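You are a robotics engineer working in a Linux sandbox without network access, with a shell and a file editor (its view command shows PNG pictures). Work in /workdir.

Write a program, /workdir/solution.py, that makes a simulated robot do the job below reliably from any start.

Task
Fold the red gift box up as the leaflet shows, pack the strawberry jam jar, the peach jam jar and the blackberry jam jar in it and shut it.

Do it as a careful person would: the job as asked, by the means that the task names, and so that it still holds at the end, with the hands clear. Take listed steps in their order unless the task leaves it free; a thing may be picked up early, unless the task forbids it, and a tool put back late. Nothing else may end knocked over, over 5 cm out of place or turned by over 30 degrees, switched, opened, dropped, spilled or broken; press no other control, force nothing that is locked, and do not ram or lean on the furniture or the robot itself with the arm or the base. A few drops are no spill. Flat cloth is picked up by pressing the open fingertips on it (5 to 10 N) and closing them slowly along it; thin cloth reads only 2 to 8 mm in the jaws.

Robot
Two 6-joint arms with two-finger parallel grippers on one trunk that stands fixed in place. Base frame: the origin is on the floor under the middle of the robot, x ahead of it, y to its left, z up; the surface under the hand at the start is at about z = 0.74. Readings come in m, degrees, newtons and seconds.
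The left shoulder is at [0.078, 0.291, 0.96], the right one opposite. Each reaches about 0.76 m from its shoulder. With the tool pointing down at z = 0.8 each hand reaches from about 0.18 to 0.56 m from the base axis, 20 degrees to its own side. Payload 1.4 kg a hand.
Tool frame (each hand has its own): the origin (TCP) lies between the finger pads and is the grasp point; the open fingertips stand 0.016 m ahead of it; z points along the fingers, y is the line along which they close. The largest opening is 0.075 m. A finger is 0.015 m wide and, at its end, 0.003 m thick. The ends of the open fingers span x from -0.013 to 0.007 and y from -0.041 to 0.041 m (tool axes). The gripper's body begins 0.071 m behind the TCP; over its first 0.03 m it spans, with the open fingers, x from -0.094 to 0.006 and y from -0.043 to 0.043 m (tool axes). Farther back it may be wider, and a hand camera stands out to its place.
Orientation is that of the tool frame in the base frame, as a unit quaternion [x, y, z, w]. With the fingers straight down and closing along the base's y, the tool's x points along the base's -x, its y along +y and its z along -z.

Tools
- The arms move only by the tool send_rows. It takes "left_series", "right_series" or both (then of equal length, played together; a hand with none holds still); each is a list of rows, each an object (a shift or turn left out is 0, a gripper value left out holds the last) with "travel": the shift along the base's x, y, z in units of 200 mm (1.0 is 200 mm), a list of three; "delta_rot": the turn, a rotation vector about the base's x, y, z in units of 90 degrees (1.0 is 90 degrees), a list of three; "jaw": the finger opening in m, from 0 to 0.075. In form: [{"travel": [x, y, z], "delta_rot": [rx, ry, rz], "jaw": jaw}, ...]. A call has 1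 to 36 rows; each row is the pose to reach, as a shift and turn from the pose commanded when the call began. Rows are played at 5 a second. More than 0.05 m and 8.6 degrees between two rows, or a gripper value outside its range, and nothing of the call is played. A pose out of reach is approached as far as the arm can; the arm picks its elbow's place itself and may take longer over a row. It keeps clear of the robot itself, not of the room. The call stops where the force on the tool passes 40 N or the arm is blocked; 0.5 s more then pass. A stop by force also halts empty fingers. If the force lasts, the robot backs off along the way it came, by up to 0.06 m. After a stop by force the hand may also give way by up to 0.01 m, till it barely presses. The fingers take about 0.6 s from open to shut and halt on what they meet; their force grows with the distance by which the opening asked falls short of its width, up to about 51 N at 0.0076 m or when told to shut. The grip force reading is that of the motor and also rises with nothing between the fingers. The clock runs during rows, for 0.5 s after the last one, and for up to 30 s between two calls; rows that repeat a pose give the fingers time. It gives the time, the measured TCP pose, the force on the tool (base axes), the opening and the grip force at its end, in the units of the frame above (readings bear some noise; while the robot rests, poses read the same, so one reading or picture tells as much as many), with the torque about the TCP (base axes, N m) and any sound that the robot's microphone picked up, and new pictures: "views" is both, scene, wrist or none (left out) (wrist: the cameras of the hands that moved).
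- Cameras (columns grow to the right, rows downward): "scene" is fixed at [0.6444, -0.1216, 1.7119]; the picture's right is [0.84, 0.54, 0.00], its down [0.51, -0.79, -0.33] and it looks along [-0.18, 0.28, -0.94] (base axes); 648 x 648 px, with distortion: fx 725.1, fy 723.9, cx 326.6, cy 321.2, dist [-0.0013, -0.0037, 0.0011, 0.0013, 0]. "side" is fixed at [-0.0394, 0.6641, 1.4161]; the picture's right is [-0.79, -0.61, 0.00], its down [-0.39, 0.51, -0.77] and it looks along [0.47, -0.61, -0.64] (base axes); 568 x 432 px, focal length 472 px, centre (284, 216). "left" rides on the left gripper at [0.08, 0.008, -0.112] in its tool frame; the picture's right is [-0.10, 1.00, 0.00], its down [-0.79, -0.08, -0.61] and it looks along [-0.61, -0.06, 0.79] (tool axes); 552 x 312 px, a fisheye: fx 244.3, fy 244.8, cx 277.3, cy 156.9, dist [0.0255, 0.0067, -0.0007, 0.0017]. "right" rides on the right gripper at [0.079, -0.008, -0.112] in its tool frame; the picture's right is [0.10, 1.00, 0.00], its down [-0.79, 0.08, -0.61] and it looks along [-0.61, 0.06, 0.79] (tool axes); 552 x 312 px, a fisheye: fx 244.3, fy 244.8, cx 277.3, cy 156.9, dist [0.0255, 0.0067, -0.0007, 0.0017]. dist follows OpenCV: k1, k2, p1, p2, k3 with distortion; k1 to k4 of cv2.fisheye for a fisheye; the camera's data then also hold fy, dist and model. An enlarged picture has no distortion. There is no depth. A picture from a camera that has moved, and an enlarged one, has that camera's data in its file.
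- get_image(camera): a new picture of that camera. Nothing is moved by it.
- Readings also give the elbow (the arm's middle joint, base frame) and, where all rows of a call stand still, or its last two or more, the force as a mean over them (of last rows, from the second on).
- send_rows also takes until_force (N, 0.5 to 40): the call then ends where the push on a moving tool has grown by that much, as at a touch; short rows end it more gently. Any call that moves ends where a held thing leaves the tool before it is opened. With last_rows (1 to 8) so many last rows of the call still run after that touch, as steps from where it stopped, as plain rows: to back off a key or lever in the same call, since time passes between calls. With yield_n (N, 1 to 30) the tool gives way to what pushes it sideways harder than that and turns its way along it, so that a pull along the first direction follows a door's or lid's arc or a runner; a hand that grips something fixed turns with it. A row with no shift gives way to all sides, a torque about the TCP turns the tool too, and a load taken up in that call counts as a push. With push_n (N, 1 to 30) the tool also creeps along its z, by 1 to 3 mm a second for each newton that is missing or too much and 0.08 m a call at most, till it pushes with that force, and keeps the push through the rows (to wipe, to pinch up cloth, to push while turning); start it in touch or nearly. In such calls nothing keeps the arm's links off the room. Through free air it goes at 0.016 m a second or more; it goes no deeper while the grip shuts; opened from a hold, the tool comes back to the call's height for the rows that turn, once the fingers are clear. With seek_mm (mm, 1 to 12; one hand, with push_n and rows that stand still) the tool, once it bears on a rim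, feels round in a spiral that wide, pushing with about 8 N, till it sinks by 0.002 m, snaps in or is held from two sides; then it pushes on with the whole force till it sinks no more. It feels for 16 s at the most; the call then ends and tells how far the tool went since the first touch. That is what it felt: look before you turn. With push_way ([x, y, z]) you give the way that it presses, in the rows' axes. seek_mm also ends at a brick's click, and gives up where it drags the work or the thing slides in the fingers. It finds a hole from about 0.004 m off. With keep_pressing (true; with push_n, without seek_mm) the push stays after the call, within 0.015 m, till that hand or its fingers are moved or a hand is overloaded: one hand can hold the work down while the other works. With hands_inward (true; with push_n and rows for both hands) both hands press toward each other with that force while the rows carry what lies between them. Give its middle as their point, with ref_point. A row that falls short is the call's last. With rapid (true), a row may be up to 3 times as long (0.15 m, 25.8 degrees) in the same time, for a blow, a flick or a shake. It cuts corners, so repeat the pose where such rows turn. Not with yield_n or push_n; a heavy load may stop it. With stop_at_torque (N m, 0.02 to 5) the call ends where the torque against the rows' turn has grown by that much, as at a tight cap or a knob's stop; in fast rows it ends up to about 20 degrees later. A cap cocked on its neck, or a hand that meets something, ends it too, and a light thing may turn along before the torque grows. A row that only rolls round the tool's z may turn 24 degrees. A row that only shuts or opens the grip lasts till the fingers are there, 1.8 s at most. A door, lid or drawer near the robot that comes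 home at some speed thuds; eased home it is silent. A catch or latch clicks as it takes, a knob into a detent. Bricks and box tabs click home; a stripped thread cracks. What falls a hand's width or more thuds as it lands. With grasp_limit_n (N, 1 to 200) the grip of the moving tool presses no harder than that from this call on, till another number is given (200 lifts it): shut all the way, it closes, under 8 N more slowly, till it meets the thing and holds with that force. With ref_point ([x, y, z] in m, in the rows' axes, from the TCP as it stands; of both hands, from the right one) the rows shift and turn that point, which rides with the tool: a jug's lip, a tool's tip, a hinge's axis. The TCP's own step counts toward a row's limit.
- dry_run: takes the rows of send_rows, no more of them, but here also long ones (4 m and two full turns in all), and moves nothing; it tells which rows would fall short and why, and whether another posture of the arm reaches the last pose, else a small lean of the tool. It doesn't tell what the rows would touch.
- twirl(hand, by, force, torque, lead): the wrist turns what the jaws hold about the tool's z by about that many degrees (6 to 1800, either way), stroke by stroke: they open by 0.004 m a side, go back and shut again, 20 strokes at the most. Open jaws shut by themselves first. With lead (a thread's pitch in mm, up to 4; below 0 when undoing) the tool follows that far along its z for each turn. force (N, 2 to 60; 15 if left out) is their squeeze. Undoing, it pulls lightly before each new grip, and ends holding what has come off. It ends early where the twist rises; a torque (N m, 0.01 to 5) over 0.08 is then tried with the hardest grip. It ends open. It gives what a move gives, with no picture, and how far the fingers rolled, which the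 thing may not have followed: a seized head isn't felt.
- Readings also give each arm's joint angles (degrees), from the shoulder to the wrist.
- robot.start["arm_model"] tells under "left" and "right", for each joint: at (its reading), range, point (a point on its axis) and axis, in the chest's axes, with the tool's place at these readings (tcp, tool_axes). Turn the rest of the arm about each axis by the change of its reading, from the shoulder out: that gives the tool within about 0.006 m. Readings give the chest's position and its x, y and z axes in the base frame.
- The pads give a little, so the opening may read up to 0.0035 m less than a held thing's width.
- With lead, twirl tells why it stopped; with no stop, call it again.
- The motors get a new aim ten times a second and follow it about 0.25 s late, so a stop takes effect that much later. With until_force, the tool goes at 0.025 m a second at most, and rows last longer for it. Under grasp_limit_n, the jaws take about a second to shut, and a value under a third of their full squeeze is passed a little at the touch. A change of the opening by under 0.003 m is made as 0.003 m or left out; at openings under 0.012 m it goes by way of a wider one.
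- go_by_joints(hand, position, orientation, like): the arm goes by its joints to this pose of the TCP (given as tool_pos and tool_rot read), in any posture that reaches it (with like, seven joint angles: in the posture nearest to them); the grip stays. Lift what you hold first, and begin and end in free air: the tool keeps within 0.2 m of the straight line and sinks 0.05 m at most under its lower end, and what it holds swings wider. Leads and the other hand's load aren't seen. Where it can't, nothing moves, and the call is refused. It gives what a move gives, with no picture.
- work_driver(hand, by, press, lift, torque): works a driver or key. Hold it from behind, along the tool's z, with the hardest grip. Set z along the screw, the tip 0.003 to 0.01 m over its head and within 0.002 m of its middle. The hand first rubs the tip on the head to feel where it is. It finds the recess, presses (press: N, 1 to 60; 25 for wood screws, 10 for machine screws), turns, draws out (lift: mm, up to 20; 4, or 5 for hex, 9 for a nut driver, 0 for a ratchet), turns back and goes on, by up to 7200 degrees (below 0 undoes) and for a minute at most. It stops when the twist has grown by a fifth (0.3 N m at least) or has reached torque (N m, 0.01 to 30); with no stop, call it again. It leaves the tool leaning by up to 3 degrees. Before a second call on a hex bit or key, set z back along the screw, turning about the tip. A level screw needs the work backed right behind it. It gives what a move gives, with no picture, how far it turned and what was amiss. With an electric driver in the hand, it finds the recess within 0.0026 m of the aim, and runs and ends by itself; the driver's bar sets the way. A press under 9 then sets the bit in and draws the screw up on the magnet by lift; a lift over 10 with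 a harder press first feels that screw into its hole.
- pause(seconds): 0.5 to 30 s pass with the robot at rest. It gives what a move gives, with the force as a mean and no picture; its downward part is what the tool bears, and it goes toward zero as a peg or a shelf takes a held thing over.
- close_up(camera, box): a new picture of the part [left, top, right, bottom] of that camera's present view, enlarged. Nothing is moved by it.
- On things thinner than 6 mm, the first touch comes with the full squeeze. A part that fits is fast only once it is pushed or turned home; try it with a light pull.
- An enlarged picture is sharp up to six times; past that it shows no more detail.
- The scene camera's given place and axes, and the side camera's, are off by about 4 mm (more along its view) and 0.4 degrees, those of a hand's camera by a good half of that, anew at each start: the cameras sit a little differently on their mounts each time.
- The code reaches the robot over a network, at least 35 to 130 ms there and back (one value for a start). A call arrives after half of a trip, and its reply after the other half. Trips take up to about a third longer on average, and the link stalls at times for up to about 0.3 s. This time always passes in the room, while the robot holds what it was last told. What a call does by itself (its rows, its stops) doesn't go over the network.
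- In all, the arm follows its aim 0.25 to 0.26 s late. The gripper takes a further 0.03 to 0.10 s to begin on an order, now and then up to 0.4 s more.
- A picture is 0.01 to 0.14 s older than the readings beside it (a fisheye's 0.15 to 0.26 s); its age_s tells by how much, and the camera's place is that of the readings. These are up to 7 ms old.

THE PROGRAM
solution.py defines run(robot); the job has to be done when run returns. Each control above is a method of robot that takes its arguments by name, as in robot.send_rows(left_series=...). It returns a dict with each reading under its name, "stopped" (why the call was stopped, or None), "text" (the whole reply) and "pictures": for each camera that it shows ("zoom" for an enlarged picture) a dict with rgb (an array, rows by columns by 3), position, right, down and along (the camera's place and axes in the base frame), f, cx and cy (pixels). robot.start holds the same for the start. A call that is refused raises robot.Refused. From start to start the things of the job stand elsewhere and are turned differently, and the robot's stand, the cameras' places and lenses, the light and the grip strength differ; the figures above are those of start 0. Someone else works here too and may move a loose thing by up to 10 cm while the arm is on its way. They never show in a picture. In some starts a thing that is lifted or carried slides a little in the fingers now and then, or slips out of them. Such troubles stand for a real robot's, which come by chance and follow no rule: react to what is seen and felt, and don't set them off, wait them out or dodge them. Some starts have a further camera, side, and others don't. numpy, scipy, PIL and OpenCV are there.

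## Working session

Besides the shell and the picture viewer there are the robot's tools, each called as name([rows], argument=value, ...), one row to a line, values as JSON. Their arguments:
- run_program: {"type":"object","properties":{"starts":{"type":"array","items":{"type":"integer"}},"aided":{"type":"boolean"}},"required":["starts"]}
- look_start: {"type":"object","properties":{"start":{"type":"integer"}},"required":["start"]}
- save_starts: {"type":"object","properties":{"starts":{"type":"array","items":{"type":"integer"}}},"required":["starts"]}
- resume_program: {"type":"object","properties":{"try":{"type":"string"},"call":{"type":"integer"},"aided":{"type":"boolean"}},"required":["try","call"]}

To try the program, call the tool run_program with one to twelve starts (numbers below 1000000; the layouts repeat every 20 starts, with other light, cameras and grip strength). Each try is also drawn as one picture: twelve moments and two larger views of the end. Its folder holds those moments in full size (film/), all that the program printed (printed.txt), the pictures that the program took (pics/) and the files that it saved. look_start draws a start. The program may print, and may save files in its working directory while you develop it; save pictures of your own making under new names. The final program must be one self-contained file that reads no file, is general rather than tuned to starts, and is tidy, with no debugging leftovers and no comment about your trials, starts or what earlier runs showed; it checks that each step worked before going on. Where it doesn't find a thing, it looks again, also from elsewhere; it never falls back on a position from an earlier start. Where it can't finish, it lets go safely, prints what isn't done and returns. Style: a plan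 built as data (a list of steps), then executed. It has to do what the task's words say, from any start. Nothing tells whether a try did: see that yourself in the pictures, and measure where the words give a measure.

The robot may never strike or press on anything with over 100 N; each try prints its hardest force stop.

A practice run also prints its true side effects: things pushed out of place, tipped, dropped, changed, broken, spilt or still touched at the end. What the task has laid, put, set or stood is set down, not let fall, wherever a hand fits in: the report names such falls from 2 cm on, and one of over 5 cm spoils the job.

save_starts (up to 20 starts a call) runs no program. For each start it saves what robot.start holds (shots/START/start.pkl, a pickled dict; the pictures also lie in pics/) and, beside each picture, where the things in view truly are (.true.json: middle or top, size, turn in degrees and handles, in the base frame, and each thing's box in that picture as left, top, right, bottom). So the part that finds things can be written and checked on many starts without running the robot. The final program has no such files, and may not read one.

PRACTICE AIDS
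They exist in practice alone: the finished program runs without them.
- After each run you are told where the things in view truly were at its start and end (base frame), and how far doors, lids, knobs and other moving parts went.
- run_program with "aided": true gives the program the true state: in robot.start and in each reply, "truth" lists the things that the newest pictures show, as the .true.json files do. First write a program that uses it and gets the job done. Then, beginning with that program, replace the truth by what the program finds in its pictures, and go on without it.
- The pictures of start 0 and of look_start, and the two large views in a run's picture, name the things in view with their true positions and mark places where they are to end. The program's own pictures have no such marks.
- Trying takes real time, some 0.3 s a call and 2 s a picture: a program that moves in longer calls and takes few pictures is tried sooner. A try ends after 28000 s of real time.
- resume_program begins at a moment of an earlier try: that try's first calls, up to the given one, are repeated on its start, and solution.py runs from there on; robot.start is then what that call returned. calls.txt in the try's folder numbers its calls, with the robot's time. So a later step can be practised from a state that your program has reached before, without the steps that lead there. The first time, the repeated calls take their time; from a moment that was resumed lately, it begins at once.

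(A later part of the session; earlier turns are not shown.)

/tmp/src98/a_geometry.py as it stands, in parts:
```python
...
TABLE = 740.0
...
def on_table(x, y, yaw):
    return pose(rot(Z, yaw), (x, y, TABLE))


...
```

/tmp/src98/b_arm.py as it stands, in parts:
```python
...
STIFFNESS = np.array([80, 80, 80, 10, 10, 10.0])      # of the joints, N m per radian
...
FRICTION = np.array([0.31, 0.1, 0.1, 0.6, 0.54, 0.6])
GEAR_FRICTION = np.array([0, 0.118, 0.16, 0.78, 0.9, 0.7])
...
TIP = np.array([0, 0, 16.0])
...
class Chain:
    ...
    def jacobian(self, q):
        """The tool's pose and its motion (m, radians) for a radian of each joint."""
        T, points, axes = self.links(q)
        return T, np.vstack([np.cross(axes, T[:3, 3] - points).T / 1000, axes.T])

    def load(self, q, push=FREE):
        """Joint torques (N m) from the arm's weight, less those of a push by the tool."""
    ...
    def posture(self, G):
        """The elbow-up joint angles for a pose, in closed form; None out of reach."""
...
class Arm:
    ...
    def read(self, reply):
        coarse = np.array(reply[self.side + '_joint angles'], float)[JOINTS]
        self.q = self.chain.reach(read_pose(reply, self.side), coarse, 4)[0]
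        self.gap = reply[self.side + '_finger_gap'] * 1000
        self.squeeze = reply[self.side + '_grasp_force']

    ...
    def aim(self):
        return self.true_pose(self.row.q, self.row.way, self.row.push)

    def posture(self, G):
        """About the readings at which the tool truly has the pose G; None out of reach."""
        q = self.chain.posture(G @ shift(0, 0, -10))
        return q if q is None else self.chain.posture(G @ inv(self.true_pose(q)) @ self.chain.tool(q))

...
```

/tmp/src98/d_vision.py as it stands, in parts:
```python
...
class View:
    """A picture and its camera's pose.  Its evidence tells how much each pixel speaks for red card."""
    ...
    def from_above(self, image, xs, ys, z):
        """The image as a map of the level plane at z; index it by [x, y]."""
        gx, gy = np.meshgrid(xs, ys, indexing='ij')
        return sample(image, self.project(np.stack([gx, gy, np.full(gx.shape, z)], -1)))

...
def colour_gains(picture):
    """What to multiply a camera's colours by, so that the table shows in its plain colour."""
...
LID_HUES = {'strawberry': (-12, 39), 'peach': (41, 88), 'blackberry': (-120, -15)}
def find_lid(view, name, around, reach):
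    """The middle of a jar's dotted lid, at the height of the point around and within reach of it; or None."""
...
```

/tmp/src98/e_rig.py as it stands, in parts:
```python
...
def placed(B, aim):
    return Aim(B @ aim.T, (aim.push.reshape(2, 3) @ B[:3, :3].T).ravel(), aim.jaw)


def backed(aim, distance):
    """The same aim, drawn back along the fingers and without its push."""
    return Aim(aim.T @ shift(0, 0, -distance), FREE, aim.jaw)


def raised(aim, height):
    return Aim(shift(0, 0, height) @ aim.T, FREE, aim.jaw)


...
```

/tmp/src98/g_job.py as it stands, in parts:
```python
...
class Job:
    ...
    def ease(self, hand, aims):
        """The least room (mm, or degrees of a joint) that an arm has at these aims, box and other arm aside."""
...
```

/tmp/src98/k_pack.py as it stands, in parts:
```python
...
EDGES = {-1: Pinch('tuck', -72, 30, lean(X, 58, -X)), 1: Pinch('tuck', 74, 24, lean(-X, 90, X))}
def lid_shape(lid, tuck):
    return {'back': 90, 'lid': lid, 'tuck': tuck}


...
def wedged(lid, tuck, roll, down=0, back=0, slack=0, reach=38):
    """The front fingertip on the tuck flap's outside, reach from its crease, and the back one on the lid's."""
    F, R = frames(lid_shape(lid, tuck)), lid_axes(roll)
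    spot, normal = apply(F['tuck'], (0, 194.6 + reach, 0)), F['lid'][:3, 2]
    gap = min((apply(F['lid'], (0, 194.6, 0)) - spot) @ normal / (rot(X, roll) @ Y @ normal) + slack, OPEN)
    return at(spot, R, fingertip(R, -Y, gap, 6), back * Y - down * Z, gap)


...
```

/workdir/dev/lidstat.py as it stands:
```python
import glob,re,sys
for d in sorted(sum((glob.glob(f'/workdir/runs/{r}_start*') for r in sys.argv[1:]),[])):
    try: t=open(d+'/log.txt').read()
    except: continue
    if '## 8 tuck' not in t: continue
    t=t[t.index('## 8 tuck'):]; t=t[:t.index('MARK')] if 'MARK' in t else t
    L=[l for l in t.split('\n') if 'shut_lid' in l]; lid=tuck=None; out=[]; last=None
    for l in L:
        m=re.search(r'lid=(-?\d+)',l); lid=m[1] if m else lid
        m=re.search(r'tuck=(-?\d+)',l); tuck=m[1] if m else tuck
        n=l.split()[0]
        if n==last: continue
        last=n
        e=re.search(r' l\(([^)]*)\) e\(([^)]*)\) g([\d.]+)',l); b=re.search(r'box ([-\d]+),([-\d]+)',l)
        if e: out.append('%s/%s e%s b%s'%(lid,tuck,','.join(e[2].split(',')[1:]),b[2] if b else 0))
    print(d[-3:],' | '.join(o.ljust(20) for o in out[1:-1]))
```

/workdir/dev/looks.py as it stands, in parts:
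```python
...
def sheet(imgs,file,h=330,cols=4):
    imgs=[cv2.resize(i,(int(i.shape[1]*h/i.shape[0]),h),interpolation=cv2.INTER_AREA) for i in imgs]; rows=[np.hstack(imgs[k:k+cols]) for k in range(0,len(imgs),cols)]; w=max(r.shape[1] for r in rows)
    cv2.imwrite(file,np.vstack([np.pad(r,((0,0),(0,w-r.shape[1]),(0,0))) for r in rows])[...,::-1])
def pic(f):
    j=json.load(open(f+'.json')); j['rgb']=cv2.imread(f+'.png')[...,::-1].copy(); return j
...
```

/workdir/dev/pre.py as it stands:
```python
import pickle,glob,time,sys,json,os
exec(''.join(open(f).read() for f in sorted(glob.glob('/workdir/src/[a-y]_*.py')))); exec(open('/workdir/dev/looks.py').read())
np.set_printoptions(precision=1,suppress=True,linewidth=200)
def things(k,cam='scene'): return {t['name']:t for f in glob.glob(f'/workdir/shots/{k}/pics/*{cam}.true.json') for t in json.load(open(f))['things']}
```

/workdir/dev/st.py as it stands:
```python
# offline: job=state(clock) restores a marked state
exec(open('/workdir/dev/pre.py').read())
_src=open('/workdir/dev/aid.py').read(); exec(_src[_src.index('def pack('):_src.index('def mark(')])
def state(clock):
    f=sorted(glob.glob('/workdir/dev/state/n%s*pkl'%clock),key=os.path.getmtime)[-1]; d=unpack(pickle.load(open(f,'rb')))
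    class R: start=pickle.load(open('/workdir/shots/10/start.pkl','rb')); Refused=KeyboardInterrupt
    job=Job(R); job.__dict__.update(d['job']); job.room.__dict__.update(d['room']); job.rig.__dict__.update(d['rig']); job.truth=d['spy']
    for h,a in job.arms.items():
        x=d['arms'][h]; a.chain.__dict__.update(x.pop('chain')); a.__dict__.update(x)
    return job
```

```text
truly, at the end (base frame, m): red gift box middle [0.408, 0.161, 0.741], turned -81.0 degrees; red gift box inside top [0.412, 0.161, 0.743], turned -81.0 degrees; blackberry jam jar middle [0.403, 0.209, 0.76], turned -43.0 degrees; red gift box left wall top middle [0.395, 0.247, 0.8], turned to 80.5 degrees (shut 90.0, open 0.0); red gift box left front ear middle [0.368, 0.243, 0.769], turned to 89.4 degrees (shut 90.0, open 0.0); red gift box left outer wall middle [0.394, 0.251, 0.771], turned to 89.6 degrees (shut 90.0, open 0.0); red gift box left inner wall middle [0.395, 0.244, 0.772], turned to 98.7 degrees (shut 90.0, open 0.0); red gift box left lid wing middle [0.397, 0.239, 0.776], turned to 90.4 degrees (shut 90.0, open 0.0); red gift box left back ear middle [0.42, 0.251, 0.768], turned to 89.4 degrees (shut 90.0, open 0.0); tasting jar tray middle [0.367, -0.243, 0.746], turned -97.0 degrees; washing basket middle [0.6, -0.51, 0.79], turned -90.0 degrees; green t-shirt middle [0.603, -0.501, 0.776], its own corners (two of the hem, then the upper outer ends) [[0.524, -0.505, 0.745], [0.596, -0.497, 0.745], [0.652, -0.599, 0.745], [0.548, -0.424, 0.745]], the middle of its top edge [0.687, -0.524, 0.749], 20% lying open; red gift box lid middle [0.409, 0.161, 0.797], turned to 91.5 degrees (shut 90.0, open 0.0)
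truly, parts that move: red gift box back wall turns from 90 (shut) to 0 (open) degrees: -0 at the start, -0.1 to 137.8 on the way, 91.3 at the end; red gift box right outer wall turns from 90 (shut) to 0 (open) degrees: -0 at the start, -0.2 to 90.6 on the way, 89.6 at the end; red gift box front wall turns from 90 (shut) to 0 (open) degrees: 0 at the start, 0 to 151.2 on the way, 89.1 at the end; red gift box right back ear turns from 90 (shut) to 0 (open) degrees: 0 at the start, -4 to 164.5 on the way, 89.4 at the end; red gift box right front ear turns from 90 (shut) to 0 (open) degrees: -0 at the start, -33.5 to 172 on the way, 89.4 at the end; red gift box right wall top turns from 90 (shut) to 0 (open) degrees: -0 at the start, -1.8 to 99.4 on the way, 80.5 at the end; red gift box lid turns from 90 (shut) to 0 (open) degrees: -0 at the start, -1.7 to 91.5 on the way, 91.5 at the end; red gift box right inner wall turns from 90 (shut) to 0 (open) degrees: -0 at the start, -0 to 115.2 on the way, 98.7 at the end
finished

start 233: the program ran to its end; ended at 1036 s after 563 calls; force stops 0; side effects: none; picture: runs/098_start233/film.png
truly, at the start (base frame, m): red gift box middle [0.398, 0.353, 0.741], turned -70.0 degrees; strawberry jam jar middle [0.361, -0.075, 0.761], turned -91.0 degrees; red gift box inside top [0.402, 0.354, 0.743], turned -70.0 degrees; peach jam jar middle [0.436, -0.077, 0.761], turned -91.0 degrees; blackberry jam jar middle [0.511, -0.078, 0.761], turned -91.0 degrees; red gift box front wall middle [0.327, 0.328, 0.741], turned to 0.0 degrees (shut 90.0, open 0.0); red gift box right front ear middle [0.364, 0.227, 0.741], turned to -0.0 degrees (shut 90.0, open 0.0); red gift box right outer wall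 middle [0.438, 0.24, 0.741], turned to -0.0 degrees (shut 90.0, open 0.0); red gift box right wall top middle [0.449, 0.21, 0.741], turned to -0.0 degrees (shut 90.0, open 0.0); red gift box back wall middle [0.469, 0.379, 0.741], turned to -0.0 degrees (shut 90.0, open 0.0); red gift box right back ear middle [0.504, 0.277, 0.741], turned to 0.0 degrees (shut 90.0, open 0.0); red gift box left front ear middle [0.292, 0.43, 0.741], turned to -0.0 degrees (shut 90.0, open 0.0); red gift box right inner wall middle [0.459, 0.18, 0.741], turned to -0.0 degrees (shut 90.0, open 0.0); red gift box left outer wall middle [0.358, 0.466, 0.741], turned to -0.0 degrees (shut 90.0, open 0.0); red gift box left back ear middle [0.432, 0.479, 0.741], turned to 0.0 degrees (shut 90.0, open 0.0); red gift box left wall top middle [0.347, 0.497, 0.741], turned to -0.0 degrees (shut 90.0, open 0.0)
truly, at the end (base frame, m): red gift box middle [0.413, 0.162, 0.741], turned -80.0 degrees; strawberry jam jar middle [0.423, 0.113, 0.76], turned -38.0 degrees; peach jam jar middle [0.415, 0.161, 0.76], turned -67.0 degrees; blackberry jam jar middle [0.407, 0.206, 0.76], turned -36.0 degrees; red gift box left wall top middle [0.398, 0.248, 0.8], turned to 83.4 degrees (shut 90.0, open 0.0); red gift box left front ear middle [0.371, 0.243, 0.769], turned to 89.4 degrees (shut 90.0, open 0.0); red gift box left outer wall middle [0.397, 0.251, 0.771], turned to 89.5 degrees (shut 90.0, open 0.0); red gift box left inner wall middle [0.399, 0.244, 0.772], turned to 95.8 degrees (shut 90.0, open 0.0); red gift box left lid wing middle [0.401, 0.241, 0.776], turned to 89.5 degrees (shut 90.0, open 0.0); red gift box left back ear middle [0.423, 0.253, 0.768], turned to 89.4 degrees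 (shut 90.0, open 0.0)
truly, parts that move: red gift box front wall turns from 90 (shut) to 0 (open) degrees: 0 at the start, 0 to 152.5 on the way, 89.1 at the end; red gift box right front ear turns from 90 (shut) to 0 (open) degrees: -0 at the start, -36.8 to 172 on the way, 89.4 at the end; red gift box right outer wall turns from 90 (shut) to 0 (open) degrees: -0 at the start, -0.2 to 90.5 on the way, 89.6 at the end; red gift box right wall top turns from 90 (shut) to 0 (open) degrees: -0 at the start, -1.6 to 99 on the way, 82.7 at the end; red gift box back wall turns from 90 (shut) to 0 (open) degrees: -0 at the start, -0.1 to 137.9 on the way, 91.3 at the end; red gift box right back ear turns from 90 (shut) to 0 (open) degrees: 0 at the start, -4.2 to 167.6 on the way, 89.4 at the end; red gift box left front ear turns from 90 (shut) to 0 (open) degrees: -0 at the start, -36.8 to 172 on the way, 89.4 at the end; red gift box right inner wall turns from 90 (shut) to 0 (open) degrees: -0 at the start, -0.1 to 109.5 on the way, 96.6 at the end
finished

start 234: the program ran to its end; ended at 1063 s after 552 calls; force stops 0; side effects: none; picture: runs/098_start234/film.png
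truly, at the start (base frame, m): red gift box middle [0.407, 0.237, 0.741], turned -102.0 degrees; strawberry jam jar middle [0.338, -0.121, 0.761], turned -96.0 degrees; red gift box inside top [0.411, 0.236, 0.743], turned -102.0 degrees; peach jam jar middle [0.412, -0.129, 0.761], turned -96.0 degrees; blackberry jam jar middle [0.487, -0.138, 0.761], turned -96.0 degrees; red gift box front wall middle [0.334, 0.252, 0.741], turned to 0.0 degrees (shut 90.0, open 0.0); red gift box right front ear middle [0.313, 0.147, 0.741], turned to -0.0 degrees (shut 90.0, open 0.0); red gift box right outer wall middle [0.383, 0.119, 0.741], turned to -0.0 degrees (shut 90.0, open 0.0); tasting jar tray middle [0.412, -0.129, 0.746], turned -96.0 degrees; red gift box right wall top middle [0.376, 0.088, 0.741], turned to -0.0 degrees (shut 90.0, open 0.0); red gift box back wall middle [0.482, 0.221, 0.741], turned to -0.0 degrees (shut 90.0, open 0.0); red gift box right back ear middle [0.458, 0.116, 0.741], turned to 0.0 degrees (shut 90.0, open 0.0); red gift box right inner wall middle [0.37, 0.057, 0.741], turned to -0.0 degrees (shut 90.0, open 0.0); red gift box left front ear middle [0.357, 0.357, 0.741], turned to -0.0 degrees (shut 90.0, open 0.0); red gift box left outer wall middle [0.432, 0.354, 0.741], turned to -0.0 degrees (shut 90.0, open 0.0); red gift box left back ear middle [0.502, 0.327, 0.741], turned to 0.0 degrees (shut 90.0, open 0.0)
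truly, at the end (base frame, m): red gift box middle [0.396, 0.145, 0.741], turned -77.0 degrees; red gift box inside top [0.4, 0.146, 0.743], turned -77.0 degrees; peach jam jar middle [0.398, 0.145, 0.76], turned -39.0 degrees; blackberry jam jar middle [0.387, 0.192, 0.76], turned -39.0 degrees; red gift box left wall top middle [0.377, 0.231, 0.8], turned to 82.7 degrees (shut 90.0, open 0.0); red gift box left front ear middle [0.35, 0.225, 0.769], turned to 89.4 degrees (shut 90.0, open 0.0); red gift box left outer wall middle [0.376, 0.234, 0.771], turned to 89.6 degrees (shut 90.0, open 0.0); red gift box left inner wall middle [0.377, 0.227, 0.772], turned to 96.5 degrees (shut 90.0, open 0.0); red gift box left lid wing middle [0.38, 0.223, 0.776], turned to 90.5 degrees (shut 90.0, open 0.0); red gift box left back ear middle [0.402, 0.237, 0.768], turned to 89.4 degrees (shut 90.0, open 0.0)
truly, parts that move: red gift box front wall turns from 90 (shut) to 0 (open) degrees: 0 at the start, 0 to 152.8 on the way, 89.1 at the end; red gift box right front ear turns from 90 (shut) to 0 (open) degrees: -0 at the start, -38 to 172 on the way, 89.4 at the end; red gift box right outer wall turns from 90 (shut) to 0 (open) degrees: -0 at the start, -0.2 to 90.5 on the way, 89.6 at the end; red gift box right wall top turns from 90 (shut) to 0 (open) degrees: -0 at the start, -2.6 to 99 on the way, 82.3 at the end; red gift box back wall turns from 90 (shut) to 0 (open) degrees: -0 at the start, -0.2 to 138.9 on the way, 91.3 at the end; red gift box right back ear turns from 90 (shut) to 0 (open) degrees: 0 at the start, -5.2 to 164.9 on the way, 89.4 at the end; red gift box right inner wall turns from 90 (shut) to 0 (open) degrees: -0 at the start, -0 to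 105.9 on the way, 96.9 at the end; red gift box left front ear turns from 90 (shut) to 0 (open) degrees: -0 at the start, -38 to 172 on the way, 89.4 at the end
finished

start 235: the program ran to its end; ended at 427 s after 248 calls; force stops 0; side effects: none; picture: runs/098_start235/film.png
truly, at the start (base frame, m): red gift box middle [0.316, 0.221, 0.741], turned -97.0 degrees; strawberry jam jar middle [0.285, -0.108, 0.761], turned -100.0 degrees; red gift box inside top [0.32, 0.22, 0.743], turned -97.0 degrees; peach jam jar middle [0.359, -0.12, 0.761], turned -100.0 degrees; blackberry jam jar middle [0.433, -0.133, 0.761], turned -100.0 degrees; tasting jar tray middle [0.359, -0.12, 0.746], turned -100.0 degrees; red gift box right inner wall middle [0.294, 0.038, 0.741], turned to -0.0 degrees (shut 90.0, open 0.0); red gift box right outer wall middle [0.302, 0.102, 0.741], turned to -0.0 degrees (shut 90.0, open 0.0); red gift box right front ear middle [0.23, 0.123, 0.741], turned to -0.0 degrees (shut 90.0, open 0.0); red gift box right wall top middle [0.298, 0.07, 0.741], turned to -0.0 degrees (shut 90.0, open 0.0); red gift box front wall middle [0.241, 0.23, 0.741], turned to 0.0 degrees (shut 90.0, open 0.0); red gift box right back ear middle [0.377, 0.106, 0.741], turned to 0.0 degrees (shut 90.0, open 0.0); red gift box back wall middle [0.391, 0.212, 0.741], turned to -0.0 degrees (shut 90.0, open 0.0); red gift box right lid wing middle [0.452, 0.104, 0.741], turned to 0.0 degrees (shut 90.0, open 0.0); red gift box lid middle [0.464, 0.204, 0.741], turned to -0.0 degrees (shut 90.0, open 0.0); red gift box left front ear middle [0.254, 0.336, 0.741], turned to -0.0 degrees (shut 90.0, open 0.0)
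truly, at the end (base frame, m): red gift box middle [0.395, 0.164, 0.742], turned -23.0 degrees; strawberry jam jar middle [0.285, -0.108, 0.761], turned -100.0 degrees; red gift box inside top [0.396, 0.167, 0.743], turned -23.0 degrees; peach jam jar middle [0.359, -0.12, 0.761], turned -100.0 degrees; blackberry jam jar middle [0.433, -0.133, 0.761], turned -100.0 degrees; red gift box left lid wing middle [0.362, 0.34, 0.742], turned to 0.4 degrees (shut 90.0, open 0.0); red gift box left back ear middle [0.326, 0.274, 0.742], turned to 0.2 degrees (shut 90.0, open 0.0); red gift box tuck flap middle [0.482, 0.365, 0.742], turned to 0.2 degrees (shut 90.0, open 0.0); red gift box left inner wall middle [0.226, 0.237, 0.742], turned to 0.0 degrees (shut 90.0, open 0.0); red gift box left wall top middle [0.255, 0.224, 0.742], turned to -0.0 degrees (shut 90.0, open 0.0); red gift box lid middle [0.454, 0.301, 0.742], turned to -0.0 degrees (shut 90.0, open 0.0); red gift box left outer wall middle [0.285, 0.211, 0.742], turned to 0.1 degrees (shut 90.0, open 0.0); red gift box back wall middle [0.425, 0.233, 0.742], turned to -0.0 degrees (shut 90.0, open 0.0); washing basket middle [0.6, -0.41, 0.79], turned -90.0 degrees; green t-shirt middle [0.603, -0.401, 0.776], its own corners (two of the hem, then the upper outer ends) [[0.524, -0.405, 0.745], [0.596, -0.397, 0.745], [0.652, -0.499, 0.745], [0.548, -0.324, 0.745]], the middle of its top edge [0.687, -0.424, 0.749], 20% lying open; red gift box left front ear middle [0.274, 0.152, 0.767], turned to -20.1 degrees (shut 90.0, open 0.0)
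truly, parts that move: red gift box right inner wall turns from 90 (shut) to 0 (open) degrees: -0 at the start, -0 to -0 on the way, 0 at the end; red gift box right outer wall turns from 90 (shut) to 0 (open) degrees: -0 at the start, -0 to 0.8 on the way, 0.7 at the end; red gift box right front ear turns from 90 (shut) to 0 (open) degrees: -0 at the start, -37.5 to 0.1 on the way, -20.1 at the end; red gift box right wall top turns from 90 (shut) to 0 (open) degrees: -0 at the start, -0 to -0 on the way, 0 at the end; red gift box front wall turns from 90 (shut) to 0 (open) degrees: 0 at the start, -0.1 to 152.1 on the way, 77.8 at the end; red gift box right back ear turns from 90 (shut) to 0 (open) degrees: 0 at the start, 0 to 0.8 on the way, 0.8 at the end; red gift box back wall turns from 90 (shut) to 0 (open) degrees: -0 at the start, -0.1 to 0.3 on the way, -0 at the end; red gift box right lid wing turns from 90 (shut) to 0 (open) degrees: 0 at the start, 0 to 0.3 on the way, 0.3 at the end
Not done: lift the tuck flap off the table.
```

```bash
cd /workdir; python3 dev/lidstat.py 098; sed -n '/## 8 tuck/,/MARK/p' runs/098_start231/log.txt | cut -c1-200 | head -19; echo; sed -n '/## 2 move/,$p' runs/098_start235/log.txt | cut -c1-170 | head -64
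```

```text
224 12/97 e2,-1 b2       | 31/132 e2,-3 b4      | 63/123 e9,3 b2       | 82/97 e6,-5 b-0      | 92/88 e6,-2 b-0      | 92/88 e0,-2 b0      
225 12/96 e3,-1 b2       | 29/135 e5,-3 b4      | 64/122 e7,2 b0       | 81/98 e9,-5 b0       | 92/88 e9,-2 b0       | 92/88 e3,-2 b0      
227 12/96 e4,-1 b0       | 31/130 e2,-1 b4      | 63/119 e8,3 b0       | 80/98 e7,-4 b0       | 92/88 e7,-2 b0       | 92/88 e2,-2 b0      
228 13/95 e4,-1 b0       | 36/130 e0,-4 b4      | 65/118 e7,3 b2       | 84/95 e2,-7 b-5      | 92/88 e2,-3 b-5      | 92/88 e-3,-3 b-7    
229 12/97 e4,0 b2        | 33/130 e1,-2 b4      | 66/117 e7,2 b3       | 80/98 e8,-4 b3       | 92/88 e7,-3 b3       | 92/88 e1,-2 b3      
230 13/96 e2,-0 b2       | 35/129 e2,-2 b6      | 62/121 e10,4 b2      | 80/99 e9,-3 b2       | 92/88 e9,-2 b2       | 92/88 e3,-2 b2      
231 14/93 e3,-1 b2       | 51/105 e-14,-6 b5    | 80/60 e-6,-6 b21     | 85/54 e0,-6 b15      | 86/44 e1,2 b15       | 86/44 e-7,2 b8      
232 13/96 e4,-0 b0       | 33/129 e-1,-2 b2     | 64/123 e5,3 b2       | 82/97 e3,-5 b-4      | 92/88 e3,-2 b-4      | 92/88 e-4,-3 b-4    
233 12/96 e3,-1 b0       | 37/120 e-3,0 b3      | 70/107 e-0,-0 b3     | 82/97 e3,-5 b2       | 92/88 e3,-4 b2       | 92/88 e-5,-3 b-2    
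234 14/95 e5,0 b2        | 39/122 e-3,-2 b6     | 66/116 e5,3 b6       | 84/96 e3,-6 b-2      | 92/88 e3,-3 b-2      | 92/88 e-4,-2 b-6    
## 8 tuck the lid in [417. 145. -81.]
565 1048s shut_lid/bend_tuck r(58,3,138) e(-0,-4,-2) g2.0 lid=14 tuck=93 peach(0,1,38)t0
566 1051s approach/travel l(-4,28,177) e(2,-2,1) g64.5 back=91 black(-47,1,38)t0
569 1054s action/shut_lid l(3,21,142) e(-2,0,0) g64.5
570 1056s action/shut_lid l(3,11,135) e(-1,3,-1) g43.8 box 1,2,-0,0,0 straw(46,0,38)t0 black(-47,1,38)t0
571 1058s shut_lid/let_go r(103,2,146) e(1,2,0) g13.6 lid=17 tuck=91 box 1,5,1,0,0 straw(46,-2,38)t0 peach(1,-1,38)t0
   !! {'stopped': 'stopped in row 10 (left hand): the held thing left the tool; the commanded pose is now the measured one', 'stopped in row 10 (left hand)': 'the held thing left the tool; the command
573 1063s shut_lid/stroke l(0,-16,99) e(-4,-14,-6) g35.0 r(-3,1,-0) lid=51 tuck=105 box 1,5,-0,0,0
573 1063s shut_lid/stroke l(0,-16,99) e(-4,-14,-6) g35.0 r(-3,1,-0) box 1,5,-0,0,0
574 1067s shut_lid/stroke l(-1,-39,69) e(-2,-6,-6) g41.6 front=91 lid=80 tuck=60 box 4,21,1,0,0 straw(48,-1,38)t0 peach(1,-1,38)t0 black(-46,-0,38)t0
575 1070s shut_lid/stroke l(-3,-49,69) e(-7,0,-6) g57.0 lid=85 tuck=54 box 1,15,-0,0,0 straw(48,-0,38)t0 peach(1,-1,38)t0 black(-47,-1,38)t0
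576 1072s shut_lid/stroke l(-2,-47,75) e(-6,1,2) g56.8 lid=86 tuck=44 box 1,15,-0,0,0
577 1074s action/shut_lid l(-4,-35,71) e(-7,-7,2) g27.3 box 1,8,3,0,0 straw(48,0,38)t0 peach(1,1,38)t0 black(-47,2,38)t0
578 1077s shut_lid/press_home l(-3,-37,65) e(-6,-7,1) g27.5 tuck=37 box 1,8,3,0,0
579 1080s stand_by/let_go l(2,-28,154) e(-0,2,-1) g27.5 lid=52 tuck=48 box 1,8,3,0,0
581 1084s stand_by/travel l(-215,10,153) e(-0,-2,3) g27.5 box 1,8,3,0,0
UNFINISHED {'front': 92, 'tuck': 46, 'back': 90, 'lid': 53, 'innerR': 96, 'innerL': 96, 'back earR': 90, 'front earR': 90, 'outerR': 91, 'topR': 85, 'back earL': 90, 'front earL': 90, 'outerL': 90, 't
MARK  584 1086.1
## 8 tuck the lid in [426. 146. -78.]

## 2 move the box to where the hands can work on it [380. 222.  -2.]
135 255s bring/carry l(33,-54,37) e(-1,1,-0) g2.7 S30 box 9,-62,-21,2,1
136 256s let_go/release l(34,-55,37) e(0,0,-0) g27.7 box 3,-0,1,0,0
137 258s bring/let_go l(15,-66,88) e(4,-1,2) g27.7 box 3,-0,1,0,0
MARK  140 259.4
## 2 lift the tuck flap off the table [387. 159. -24.]
141 263s approach/travel l(9,222,58) e(-2,1,-1) g61.8
144 265s lift_flap/span_flap l(8,223,5) e(-3,1,-3) g61.8
145 266s span_flap/settle l(7,223,5) e(-2,-1,-3) g61.8
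146 267s span_flap/settle l(11,225,10) e(2,1,2) g61.8
147 268s span_flap/settle l(10,224,8) e(1,0,1) g61.8
148 271s lift_flap/span_flap l(8,221,4) e(-2,-0,1) g61.4
149 277s lift_flap/span_flap l(9,219,3) e(-2,0,1) g51.8 S8 box -0,4,1,1,0
150 279s lift_flap/span_flap l(9,219,3) e(-2,0,1) g51.8 S7 box -0,4,1,1,0
151 280s action/lift_flap l(9,219,4) e(-2,-0,-0) g51.7 S7 tuck=2 box -0,4,1,1,0
152 281s action/lift_flap l(5,221,6) e(-2,1,-0) g47.4 S12 tuck=7 box 0,3,-0,1,0
153 283s action/lift_flap l(9,218,8) e(-1,-0,-1) g41.9 S0 tuck=0 box 1,4,1,1,0
154 284s action/lift_flap l(8,209,8) e(-1,-5,-5) g22.7 S0 box 2,7,1,1,0
155 286s action/lift_flap l(11,208,17) e(3,-3,1) g0.0 box 2,10,1,1,0
156 287s action/lift_flap l(10,209,18) e(1,-2,2) g75.0 box 2,10,1,1,0
157 289s action/lift_flap l(16,233,93) e(7,4,3) g75.0 box 2,10,1,1,0
UNFINISHED {'front': 78, 'tuck': 1}
MARK  160 290.8
## 2 lift the tuck flap off the table [393. 167. -24.]
161 292s approach/travel l(11,221,58) e(-0,-0,-0) g62.1
164 295s lift_flap/span_flap l(10,221,7) e(-0,-1,-1) g62.1
165 298s lift_flap/span_flap l(9,221,3) e(-1,-1,1) g61.8
166 304s lift_flap/span_flap l(9,220,3) e(-0,2,1) g48.6 S8 box 1,4,1,1,0
167 306s lift_flap/span_flap l(9,220,3) e(-0,2,1) g48.6 S7 box 1,4,1,1,0
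168 307s action/lift_flap l(9,220,4) e(-1,0,-0) g48.6 S8 tuck=2 box 1,4,1,1,0
169 308s action/lift_flap l(9,220,6) e(-1,0,-0) g48.5 S7 tuck=8 box 1,4,1,1,0
170 309s action/lift_flap l(8,216,8) e(-1,-3,-1) g34.9 S0 tuck=0 box 1,5,1,1,0
171 311s action/lift_flap l(9,212,12) e(0,-3,-1) g5.4 S0 box 2,9,1,1,0
172 313s action/lift_flap l(8,213,13) e(-1,-2,0) g75.0 box 2,9,1,1,0
173 315s action/lift_flap l(13,232,88) e(4,1,-0) g75.0 box 2,9,1,1,0
UNFINISHED {'front': 78, 'tuck': 1}
MARK  176 316.5
## 2 lift the tuck flap off the table [399. 174. -24.]
177 318s approach/travel l(9,219,56) e(-1,-2,-2) g62.1
180 321s lift_flap/span_flap l(8,221,7) e(-1,-1,-1) g62.1
181 323s lift_flap/span_flap l(6,220,4) e(-3,-2,2) g61.8
182 330s lift_flap/span_flap l(7,220,3) e(-2,2,1) g47.8 S6 box 0,4,0,1,0
183 331s lift_flap/span_flap l(7,220,3) e(-2,2,1) g47.8 S6 box 0,4,0,1,0
184 332s action/lift_flap l(6,221,4) e(-3,0,-0) g47.8 S6 tuck=3 box 0,4,0,1,0
185 333s action/lift_flap l(6,222,6) e(-2,1,0) g45.4 S10 tuck=8 box 1,3,0,1,0
186 334s action/lift_flap l(6,222,9) e(-2,1,0) g45.6 S10 tuck=12 box 1,3,0,1,0
187 336s action/lift_flap l(6,212,8) e(-2,-5,-4) g24.6 S0 tuck=0 box 1,6,0,1,0
188 337s action/lift_flap l(10,209,13) e(0,-4,-2) g0.0 box 3,10,1,1,0
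189 339s action/lift_flap l(9,210,16) e(-0,-3,0) g74.7 box 3,10,1,1,0
190 341s action/lift_flap l(16,232,91) e(6,3,1) g74.7 box 3,10,1,1,0
UNFINISHED {'front': 78, 'tuck': 0}
MARK  193 342.6
## 2 lift the tuck flap off the table [405. 182. -23.]
194 344s approach/travel l(12,220,57) e(-0,-0,-1) g61.8
197 347s lift_flap/span_flap l(12,221,7) e(1,-1,-1) g61.8
198 349s lift_flap/span_flap l(10,220,3) e(-1,-2,1) g61.4
199 356s lift_flap/span_flap l(10,220,3) e(-1,1,1) g51.7 S6 box 0,3,1,1,0
200 357s lift_flap/span_flap l(10,220,3) e(-1,1,1) g51.7 S6 box 0,3,1,1,0
201 358s action/lift_flap l(10,219,4) e(-1,-1,-0) g51.5 S6 tuck=2 box 0,3,1,1,0
202 360s action/lift_flap l(7,221,6) e(-1,0,-0) g48.8 S7 tuck=7 box -1,3,-0,1,0
203 361s action/lift_flap l(7,220,9) e(-1,0,-0) g47.2 S14 tuck=13 box -1,3,-0,1,0
204 362s action/lift_flap l(10,212,9) e(-0,-4,-4) g28.5 S0 tuck=0 box 1,6,1,1,0
205 364s action/lift_flap l(8,208,12) e(-1,-4,-3) g0.0 box 2,9,1,1,0
206 366s action/lift_flap l(10,210,16) e(0,-2,0) g75.0 box 2,9,1,1,0
```

```bash
cd /workdir; head -24 runs/098_start226/log.txt | cut -c1-200; ls runs/098_start226/pics | head -30
```

```text
## 0 find the blank and the jars False
2 4s action/survey
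   LID strawberry 550 radial None
7 11s views_all_round/travel l(-146,41,253) e(-0,-3,-1) g74.9
   LID strawberry 550 fisheye None
9 17s views_all_round/travel l(-367,178,225) e(0,1,0) g74.9
   LID strawberry 550 radial None
11 22s views_all_round/travel r(207,-439,253) e(-3,2,-1) g74.9
   LID strawberry 550 fisheye None
13 28s views_all_round/travel r(272,-693,225) e(1,-0,0) g74.9
   LID strawberry 550 radial None
TROUBLE the strawberry jam jar is not in sight survey/look_for_jar
UNFINISHED {}
## 0 find the blank and the jars [422. 180. -36.]
19 31s action/survey l(-368,177,222) e(0,0,-1) g74.9 r(271,-694,223) e(2,-0,-0) g74.9
   LID strawberry 550 radial None
24 37s views_all_round/travel l(-145,41,253) e(0,-2,-1) g74.9
   LID strawberry 550 fisheye None
26 43s views_all_round/travel l(-369,177,224) e(-1,-0,0) g74.9
   LID strawberry 550 radial None
28 48s views_all_round/travel r(208,-439,253) e(-2,2,-1) g74.9
   LID strawberry 550 fisheye None
30 54s views_all_round/travel r(272,-693,225) e(1,-0,0) g74.9
   LID strawberry 550 radial None
000_left.json
000_left.png
000_right.json
000_right.png
000_scene.json
000_scene.png
000_side.json
000_side.png
001_scene.json
001_scene.png
003_scene.json
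003_scene.png
004_zoom.json
004_zoom.png
005_zoom.json
005_zoom.png
006_scene.json
006_scene.png
009_left.json
009_left.png
012_scene.json
012_scene.png
015_right.json
015_right.png
018_scene.json
018_scene.png
019_scene.json
019_scene.png
020_zoom.json
020_zoom.png
```

```bash
cd /workdir; cat > /tmp/t7.py <<'E'
exec(open('/workdir/dev/pre.py').read())
d='/workdir/runs/098_start226/pics/'
g={c:colour_gains(pic(d+'000_'+c)) for c in ('scene','left','right')}; print(g)
imgs=[]
for f,c in (('006_scene','scene'),('015_right','right')):
    p=pic(d+f); imgs.append(p['rgb'].copy()); p['rgb']=np.clip(p['rgb']*g[c],0,255).round().astype('u1'); v=View(p)
    for name in LID_HUES: print(f,name,find_lid(v,name,np.array([420,0,TABLE+39.]),550))
    xs,ys=np.arange(340,600.0),np.arange(-170,-20.0)
    imgs.append(v.from_above(p['rgb'],xs,ys,TABLE+39).astype('u1'))
sheet(imgs,'/tmp/v.png',h=480,cols=4)
E
python3 /tmp/t7.py
```

```text
{'scene': array([1., 1., 1.]), 'left': array([1., 1., 1.]), 'right': array([1., 1., 1.])}
006_scene strawberry None
006_scene peach None
006_scene blackberry None
015_right strawberry None
015_right peach None
015_right blackberry None
```

View /tmp/v.png

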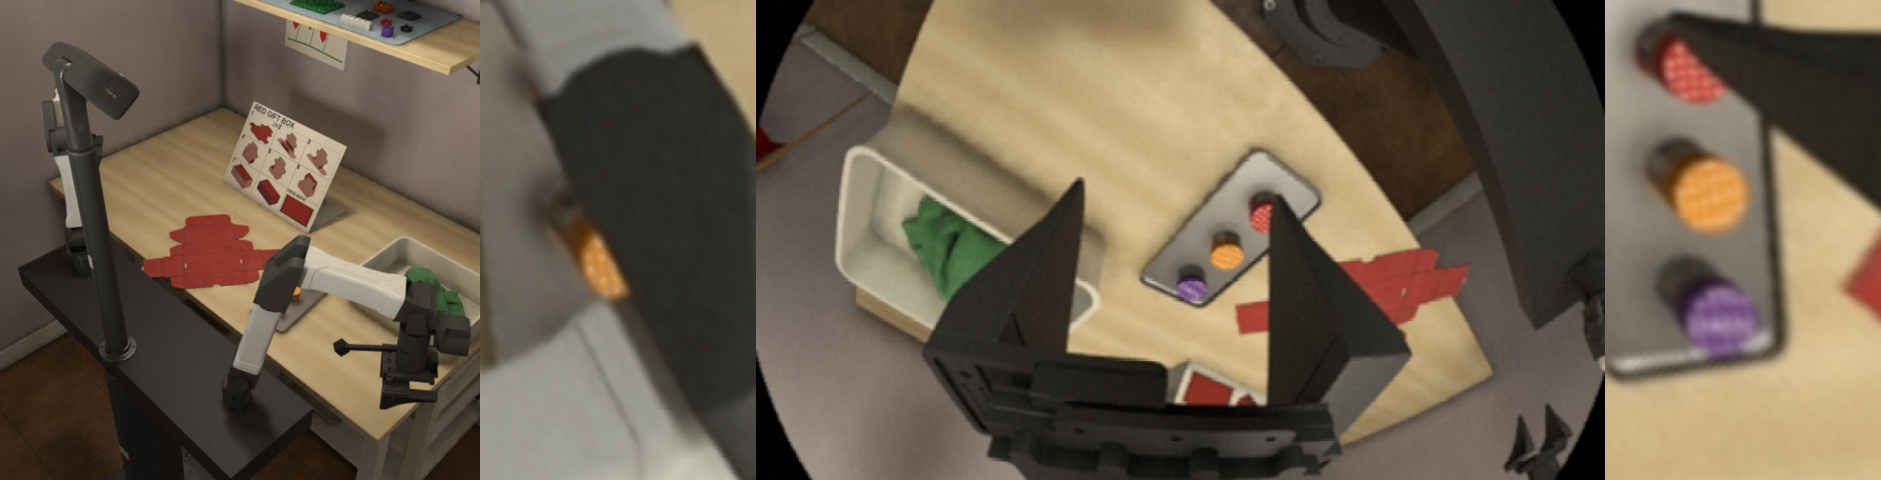

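```bash
cd /workdir; cat > dev/lidstat2.py <<'E'
import glob,re,sys
rows=[]
for d in sorted(sum((glob.glob(f'/workdir/runs/{r}_start*') for r in sys.argv[1:]),[])):
    try: t=open(d+'/log.txt').read()
    except: continue
    if '## 8 tuck' not in t: continue
    t=t[t.index('## 8 tuck'):]; place=t.split('\n')[0][20:]; t=t[:t.index('MARK')] if 'MARK' in t else t
    lid=tuck=None; out=[]; stop=''; go=False; prev=''
    for l in t.split('\n'):
        m=re.search(r'lid=(-?\d+)',l); lid=m[1] if m else lid
        m=re.search(r'tuck=(-?\d+)',l); tuck=m[1] if m else tuck
        if '!!' in l and go: stop+=re.search(r'row \d+',l)[0]; continue
        if go and ' l(' in l: rows.append((int(lid)-int(tuck),d[-3:],before,stop.ljust(7),lid+'/'+tuck,re.search(r' l\(.*g[\d.]+',l)[0],place)); break
        if 'shut_lid/let_go' in l: go=True; before=lid+'/'+tuck+' '+prev
        if ' l(' in l: prev=re.search(r' l\(.*g[\d.]+',l)[0].ljust(32)
for r in sorted(rows): print(*r[1:])
E
python3 dev/lidstat2.py 093 095 098; python3 -c "import mujoco" 2>&1 | tail -1; grep -n colour_gains dev/pre.py
```

```text
225 14/96  l(2,12,136) e(-2,3,-1) g44.3            29/135  l(1,4,102) e(-2,5,-3) g35.5  [408. 142. -82.]
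221 15/94  l(5,12,136) e(-0,3,-1) g43.0            30/132  l(3,2,103) e(-2,1,-2) g35.7  [413. 161. -81.]
224 13/97  l(4,14,136) e(-2,2,-1) g43.2            31/132  l(3,1,101) e(-2,2,-3) g36.4  [424. 160. -81.]
227 14/95  l(4,17,137) e(-1,4,-1) g42.9            31/130  l(3,2,104) e(-1,2,-1) g35.3  [414. 142. -82.]
229 12/97  l(5,13,136) e(-1,4,0) g43.4             33/130  l(4,0,103) e(-2,1,-2) g35.0  [405. 143. -82.]
232 12/97  l(3,15,136) e(-2,4,-0) g43.7            33/129  l(3,-0,103) e(-3,-1,-2) g36.4  [413. 172. -83.]
212 13/96  l(2,16,137) e(-2,3,-1) g43.4    row 12  34/128  l(2,0,103) e(-2,-1,-2) g36.1  [423. 142. -82.]
228 17/92  l(4,14,135) e(-0,4,-1) g44.0    row 10  36/130  l(3,-1,101) e(-2,0,-4) g35.0  [421. 172. -81.]
230 15/96  l(2,13,137) e(-2,2,-0) g44.0            35/129  l(1,-1,102) e(-2,2,-2) g36.4  [423. 159. -81.]
205 14/96  l(4,14,136) e(-1,3,-0) g44.0            34/125  l(3,-2,106) e(-0,-0,1) g36.3  [418. 144. -81.]
204 15/94  l(3,13,136) e(-1,4,1) g44.2     row 12  35/125  l(2,-2,104) e(-1,-1,-1) g36.7  [423. 159. -81.]
210 16/94  l(3,8,134) e(-1,3,0) g44.9              36/124  l(2,-4,104) e(-2,-2,-1) g36.4  [426. 159. -82.]
218 16/95  l(2,12,136) e(-2,4,0) g43.8     row 12  38/126  l(3,-3,101) e(-1,-3,-3) g36.7  [418. 144. -81.]
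213 15/94  l(3,10,133) e(-2,-0,-2) g44.3   row 11  38/125  l(3,-2,102) e(-3,-7,-3) g35.2  [445. 129. -87.]
216 16/95  l(4,13,136) e(-1,4,-1) g43.4    row 12  38/125  l(4,-3,102) e(-1,-3,-3) g36.7  [426. 142. -82.]
203 15/95  l(5,14,136) e(-1,5,0) g43.7     row 11  37/123  l(4,-4,104) e(-1,-2,-0) g35.5  [413. 130. -81.]
220 16/94  l(4,14,136) e(-2,3,-1) g44.2            38/123  l(4,-5,103) e(-2,-3,-2) g35.7  [424. 143. -81.]
233 14/94  l(4,14,135) e(-1,3,-1) g43.6    row 11  37/120  l(4,-4,105) e(-0,-3,0) g34.8  [417. 158. -81.]
234 16/93  l(5,13,136) e(-1,5,0) g43.7     row 9row 4row 1 39/122  l(3,-6,102) e(-1,-3,-2) g36.8  [407. 143. -81.]
206 11/96  l(5,19,139) e(0,4,0) g43.2              40/122  l(5,-5,102) e(1,-8,-2) g36.4  [416. 144. -81.]
223 16/93  l(2,12,136) e(-2,2,-0) g43.7    row 11  38/120  l(3,-5,105) e(-1,-3,0) g36.5  [415. 144. -81.]
207 17/91  l(3,14,136) e(-1,4,-1) g43.6    row 12  39/120  l(3,-6,104) e(-1,-5,-1) g35.6  [415. 145. -81.]
211 15/92  l(4,16,137) e(-1,3,0) g43.0     row 9row 5 39/120  l(2,-5,104) e(-1,-6,-1) g36.1  [424. 127. -80.]
217 18/91  l(5,10,135) e(-1,3,-1) g44.7    row 11  38/118  l(6,-7,105) e(-1,-6,0) g36.4  [425. 158. -80.]
222 19/90  l(3,9,134) e(-2,5,-0) g45.0     row 11  39/119  l(2,-7,103) e(-2,-5,-2) g36.7  [409. 143. -81.]
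200 18/94  l(4,6,133) e(0,3,0) g46.7               40/119  l(4,-7,104) e(-0,-4,-1) g36.7  [424. 156. -82.]
214 16/93  l(2,11,135) e(-2,3,-0) g44.7    row 11  39/118  l(1,-6,105) e(-1,-4,-0) g36.9  [434. 113. -86.]
209 16/93  l(3,16,138) e(-1,6,2) g43.7             39/116  l(3,-8,105) e(-0,-5,0) g37.0  [415. 144. -82.]
219 18/90  l(4,10,136) e(-1,3,0) g44.7     row 11  40/116  l(4,-10,106) e(-1,-6,1) g35.8  [423. 142. -81.]
215 19/89  l(4,15,137) e(-1,6,2) g44.3             41/116  l(3,-10,104) e(-1,-5,-1) g36.7  [423. 142. -81.]
208 16/93  l(4,16,137) e(-0,4,-0) g43.5            40/113  l(5,-8,104) e(-1,-9,-0) g37.1  [419. 143. -82.]
201 18/91  l(5,14,137) e(0,5,0) g43.8              46/109  l(4,-14,102) e(-1,-11,-3) g36.5  [414. 144. -81.]
231 17/91  l(3,11,135) e(-1,3,-1) g43.8    row 10  51/105  l(0,-16,99) e(-4,-14,-6) g35.0  [417. 145. -81.]
```

```bash
cd /workdir; cat > /tmp/t8.py <<'E'
exec(open('/workdir/dev/st.py').read())
job=state('998.7_'); arm=job.arms['left']
np.set_printoptions(precision=2,suppress=True,linewidth=150)
for place in ((417,145,-81),):
  B=on_table(*place)
  for sh in ((12,96,-12),(24,121,-4),(32,129,3),(55,129,27)):
    a=placed(B,wedged(*sh)); q=arm.posture(a.T); T,J=arm.chain.jacobian(q)
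    r=(T[:3,:3]@TIP)/1000; Jt=J.copy(); Jt[:3]+=np.cross(J[3:].T,r).T; R=B[:3,:3].T
    Jb=np.vstack([R@Jt[:3],R@Jt[3:]])[[1,2,3]]
    print(sh,(Jb@np.diag(1/STIFFNESS)@Jb.T*1000).round(1).tolist(), 'fric mm',(abs(Jb[:2])@np.radians(FRICTION+GEAR_FRICTION*abs(arm.chain.load(q)))*1000))
for place in ((417,145,-81),(405,143,-82),(425,160,-80),(445,129,-87),(413,172,-83)):
  B=on_table(*place); print(place,[round(job.ease('left',[placed(B,a) for a in (raised(backed(wedged(12,96,r,slack=22),20),25),wedged(12,96,r,7))])) for r in (-12,-18,-24,-30)],
   [round(job.ease('right',[placed(B,EDGES[1].aim(lid_shape(*s),5))])) for s in ((10,98),(10,105),(14,105),(18,105))])
E
python3 /tmp/t8.py; which gcc cc g++; python3 -c "import numba" 2>&1 | tail -1
```

```text
(12, 96, -12) [[7.5, 0.4, 30.2], [0.4, 3.1, 2.9], [30.2, 2.9, 153.3]] fric mm [11.52 13.28]
(24, 121, -4) [[8.0, 1.5, 31.3], [1.5, 3.1, 6.9], [31.3, 6.9, 152.3]] fric mm [13.07 12.86]
(32, 129, 3) [[8.1, 2.4, 31.4], [2.4, 3.3, 10.3], [31.4, 10.3, 150.7]] fric mm [13.78 12.95]
(55, 129, 27) [[6.8, 4.5, 27.0], [4.5, 5.2, 20.4], [27.0, 20.4, 138.6]] fric mm [13.61 13.57]
(417, 145, -81) [16, 7, -3, -15] [4, 1, -3, -7]
(405, 143, -82) [18, 9, -1, -11] [1, 1, -3, -7]
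(425, 160, -80) [15, 5, -5, -20] [8, 2, -2, -6]
(445, 129, -87) [5, -10, -99, -99] [4, 1, -3, -7]
(413, 172, -83) [12, 3, -7, -19] [5, 1, -3, -7]
ModuleNotFoundError: No module named 'numba'which: no gcc in (/usr/local/sbin:/usr/local/bin:/usr/sbin:/usr/bin:/sbin:/bin)
which: no cc in (/usr/local/sbin:/usr/local/bin:/usr/sbin:/usr/bin:/sbin:/bin)
which: no g++ in (/usr/local/sbin:/usr/local/bin:/usr/sbin:/usr/bin:/sbin:/bin)
```

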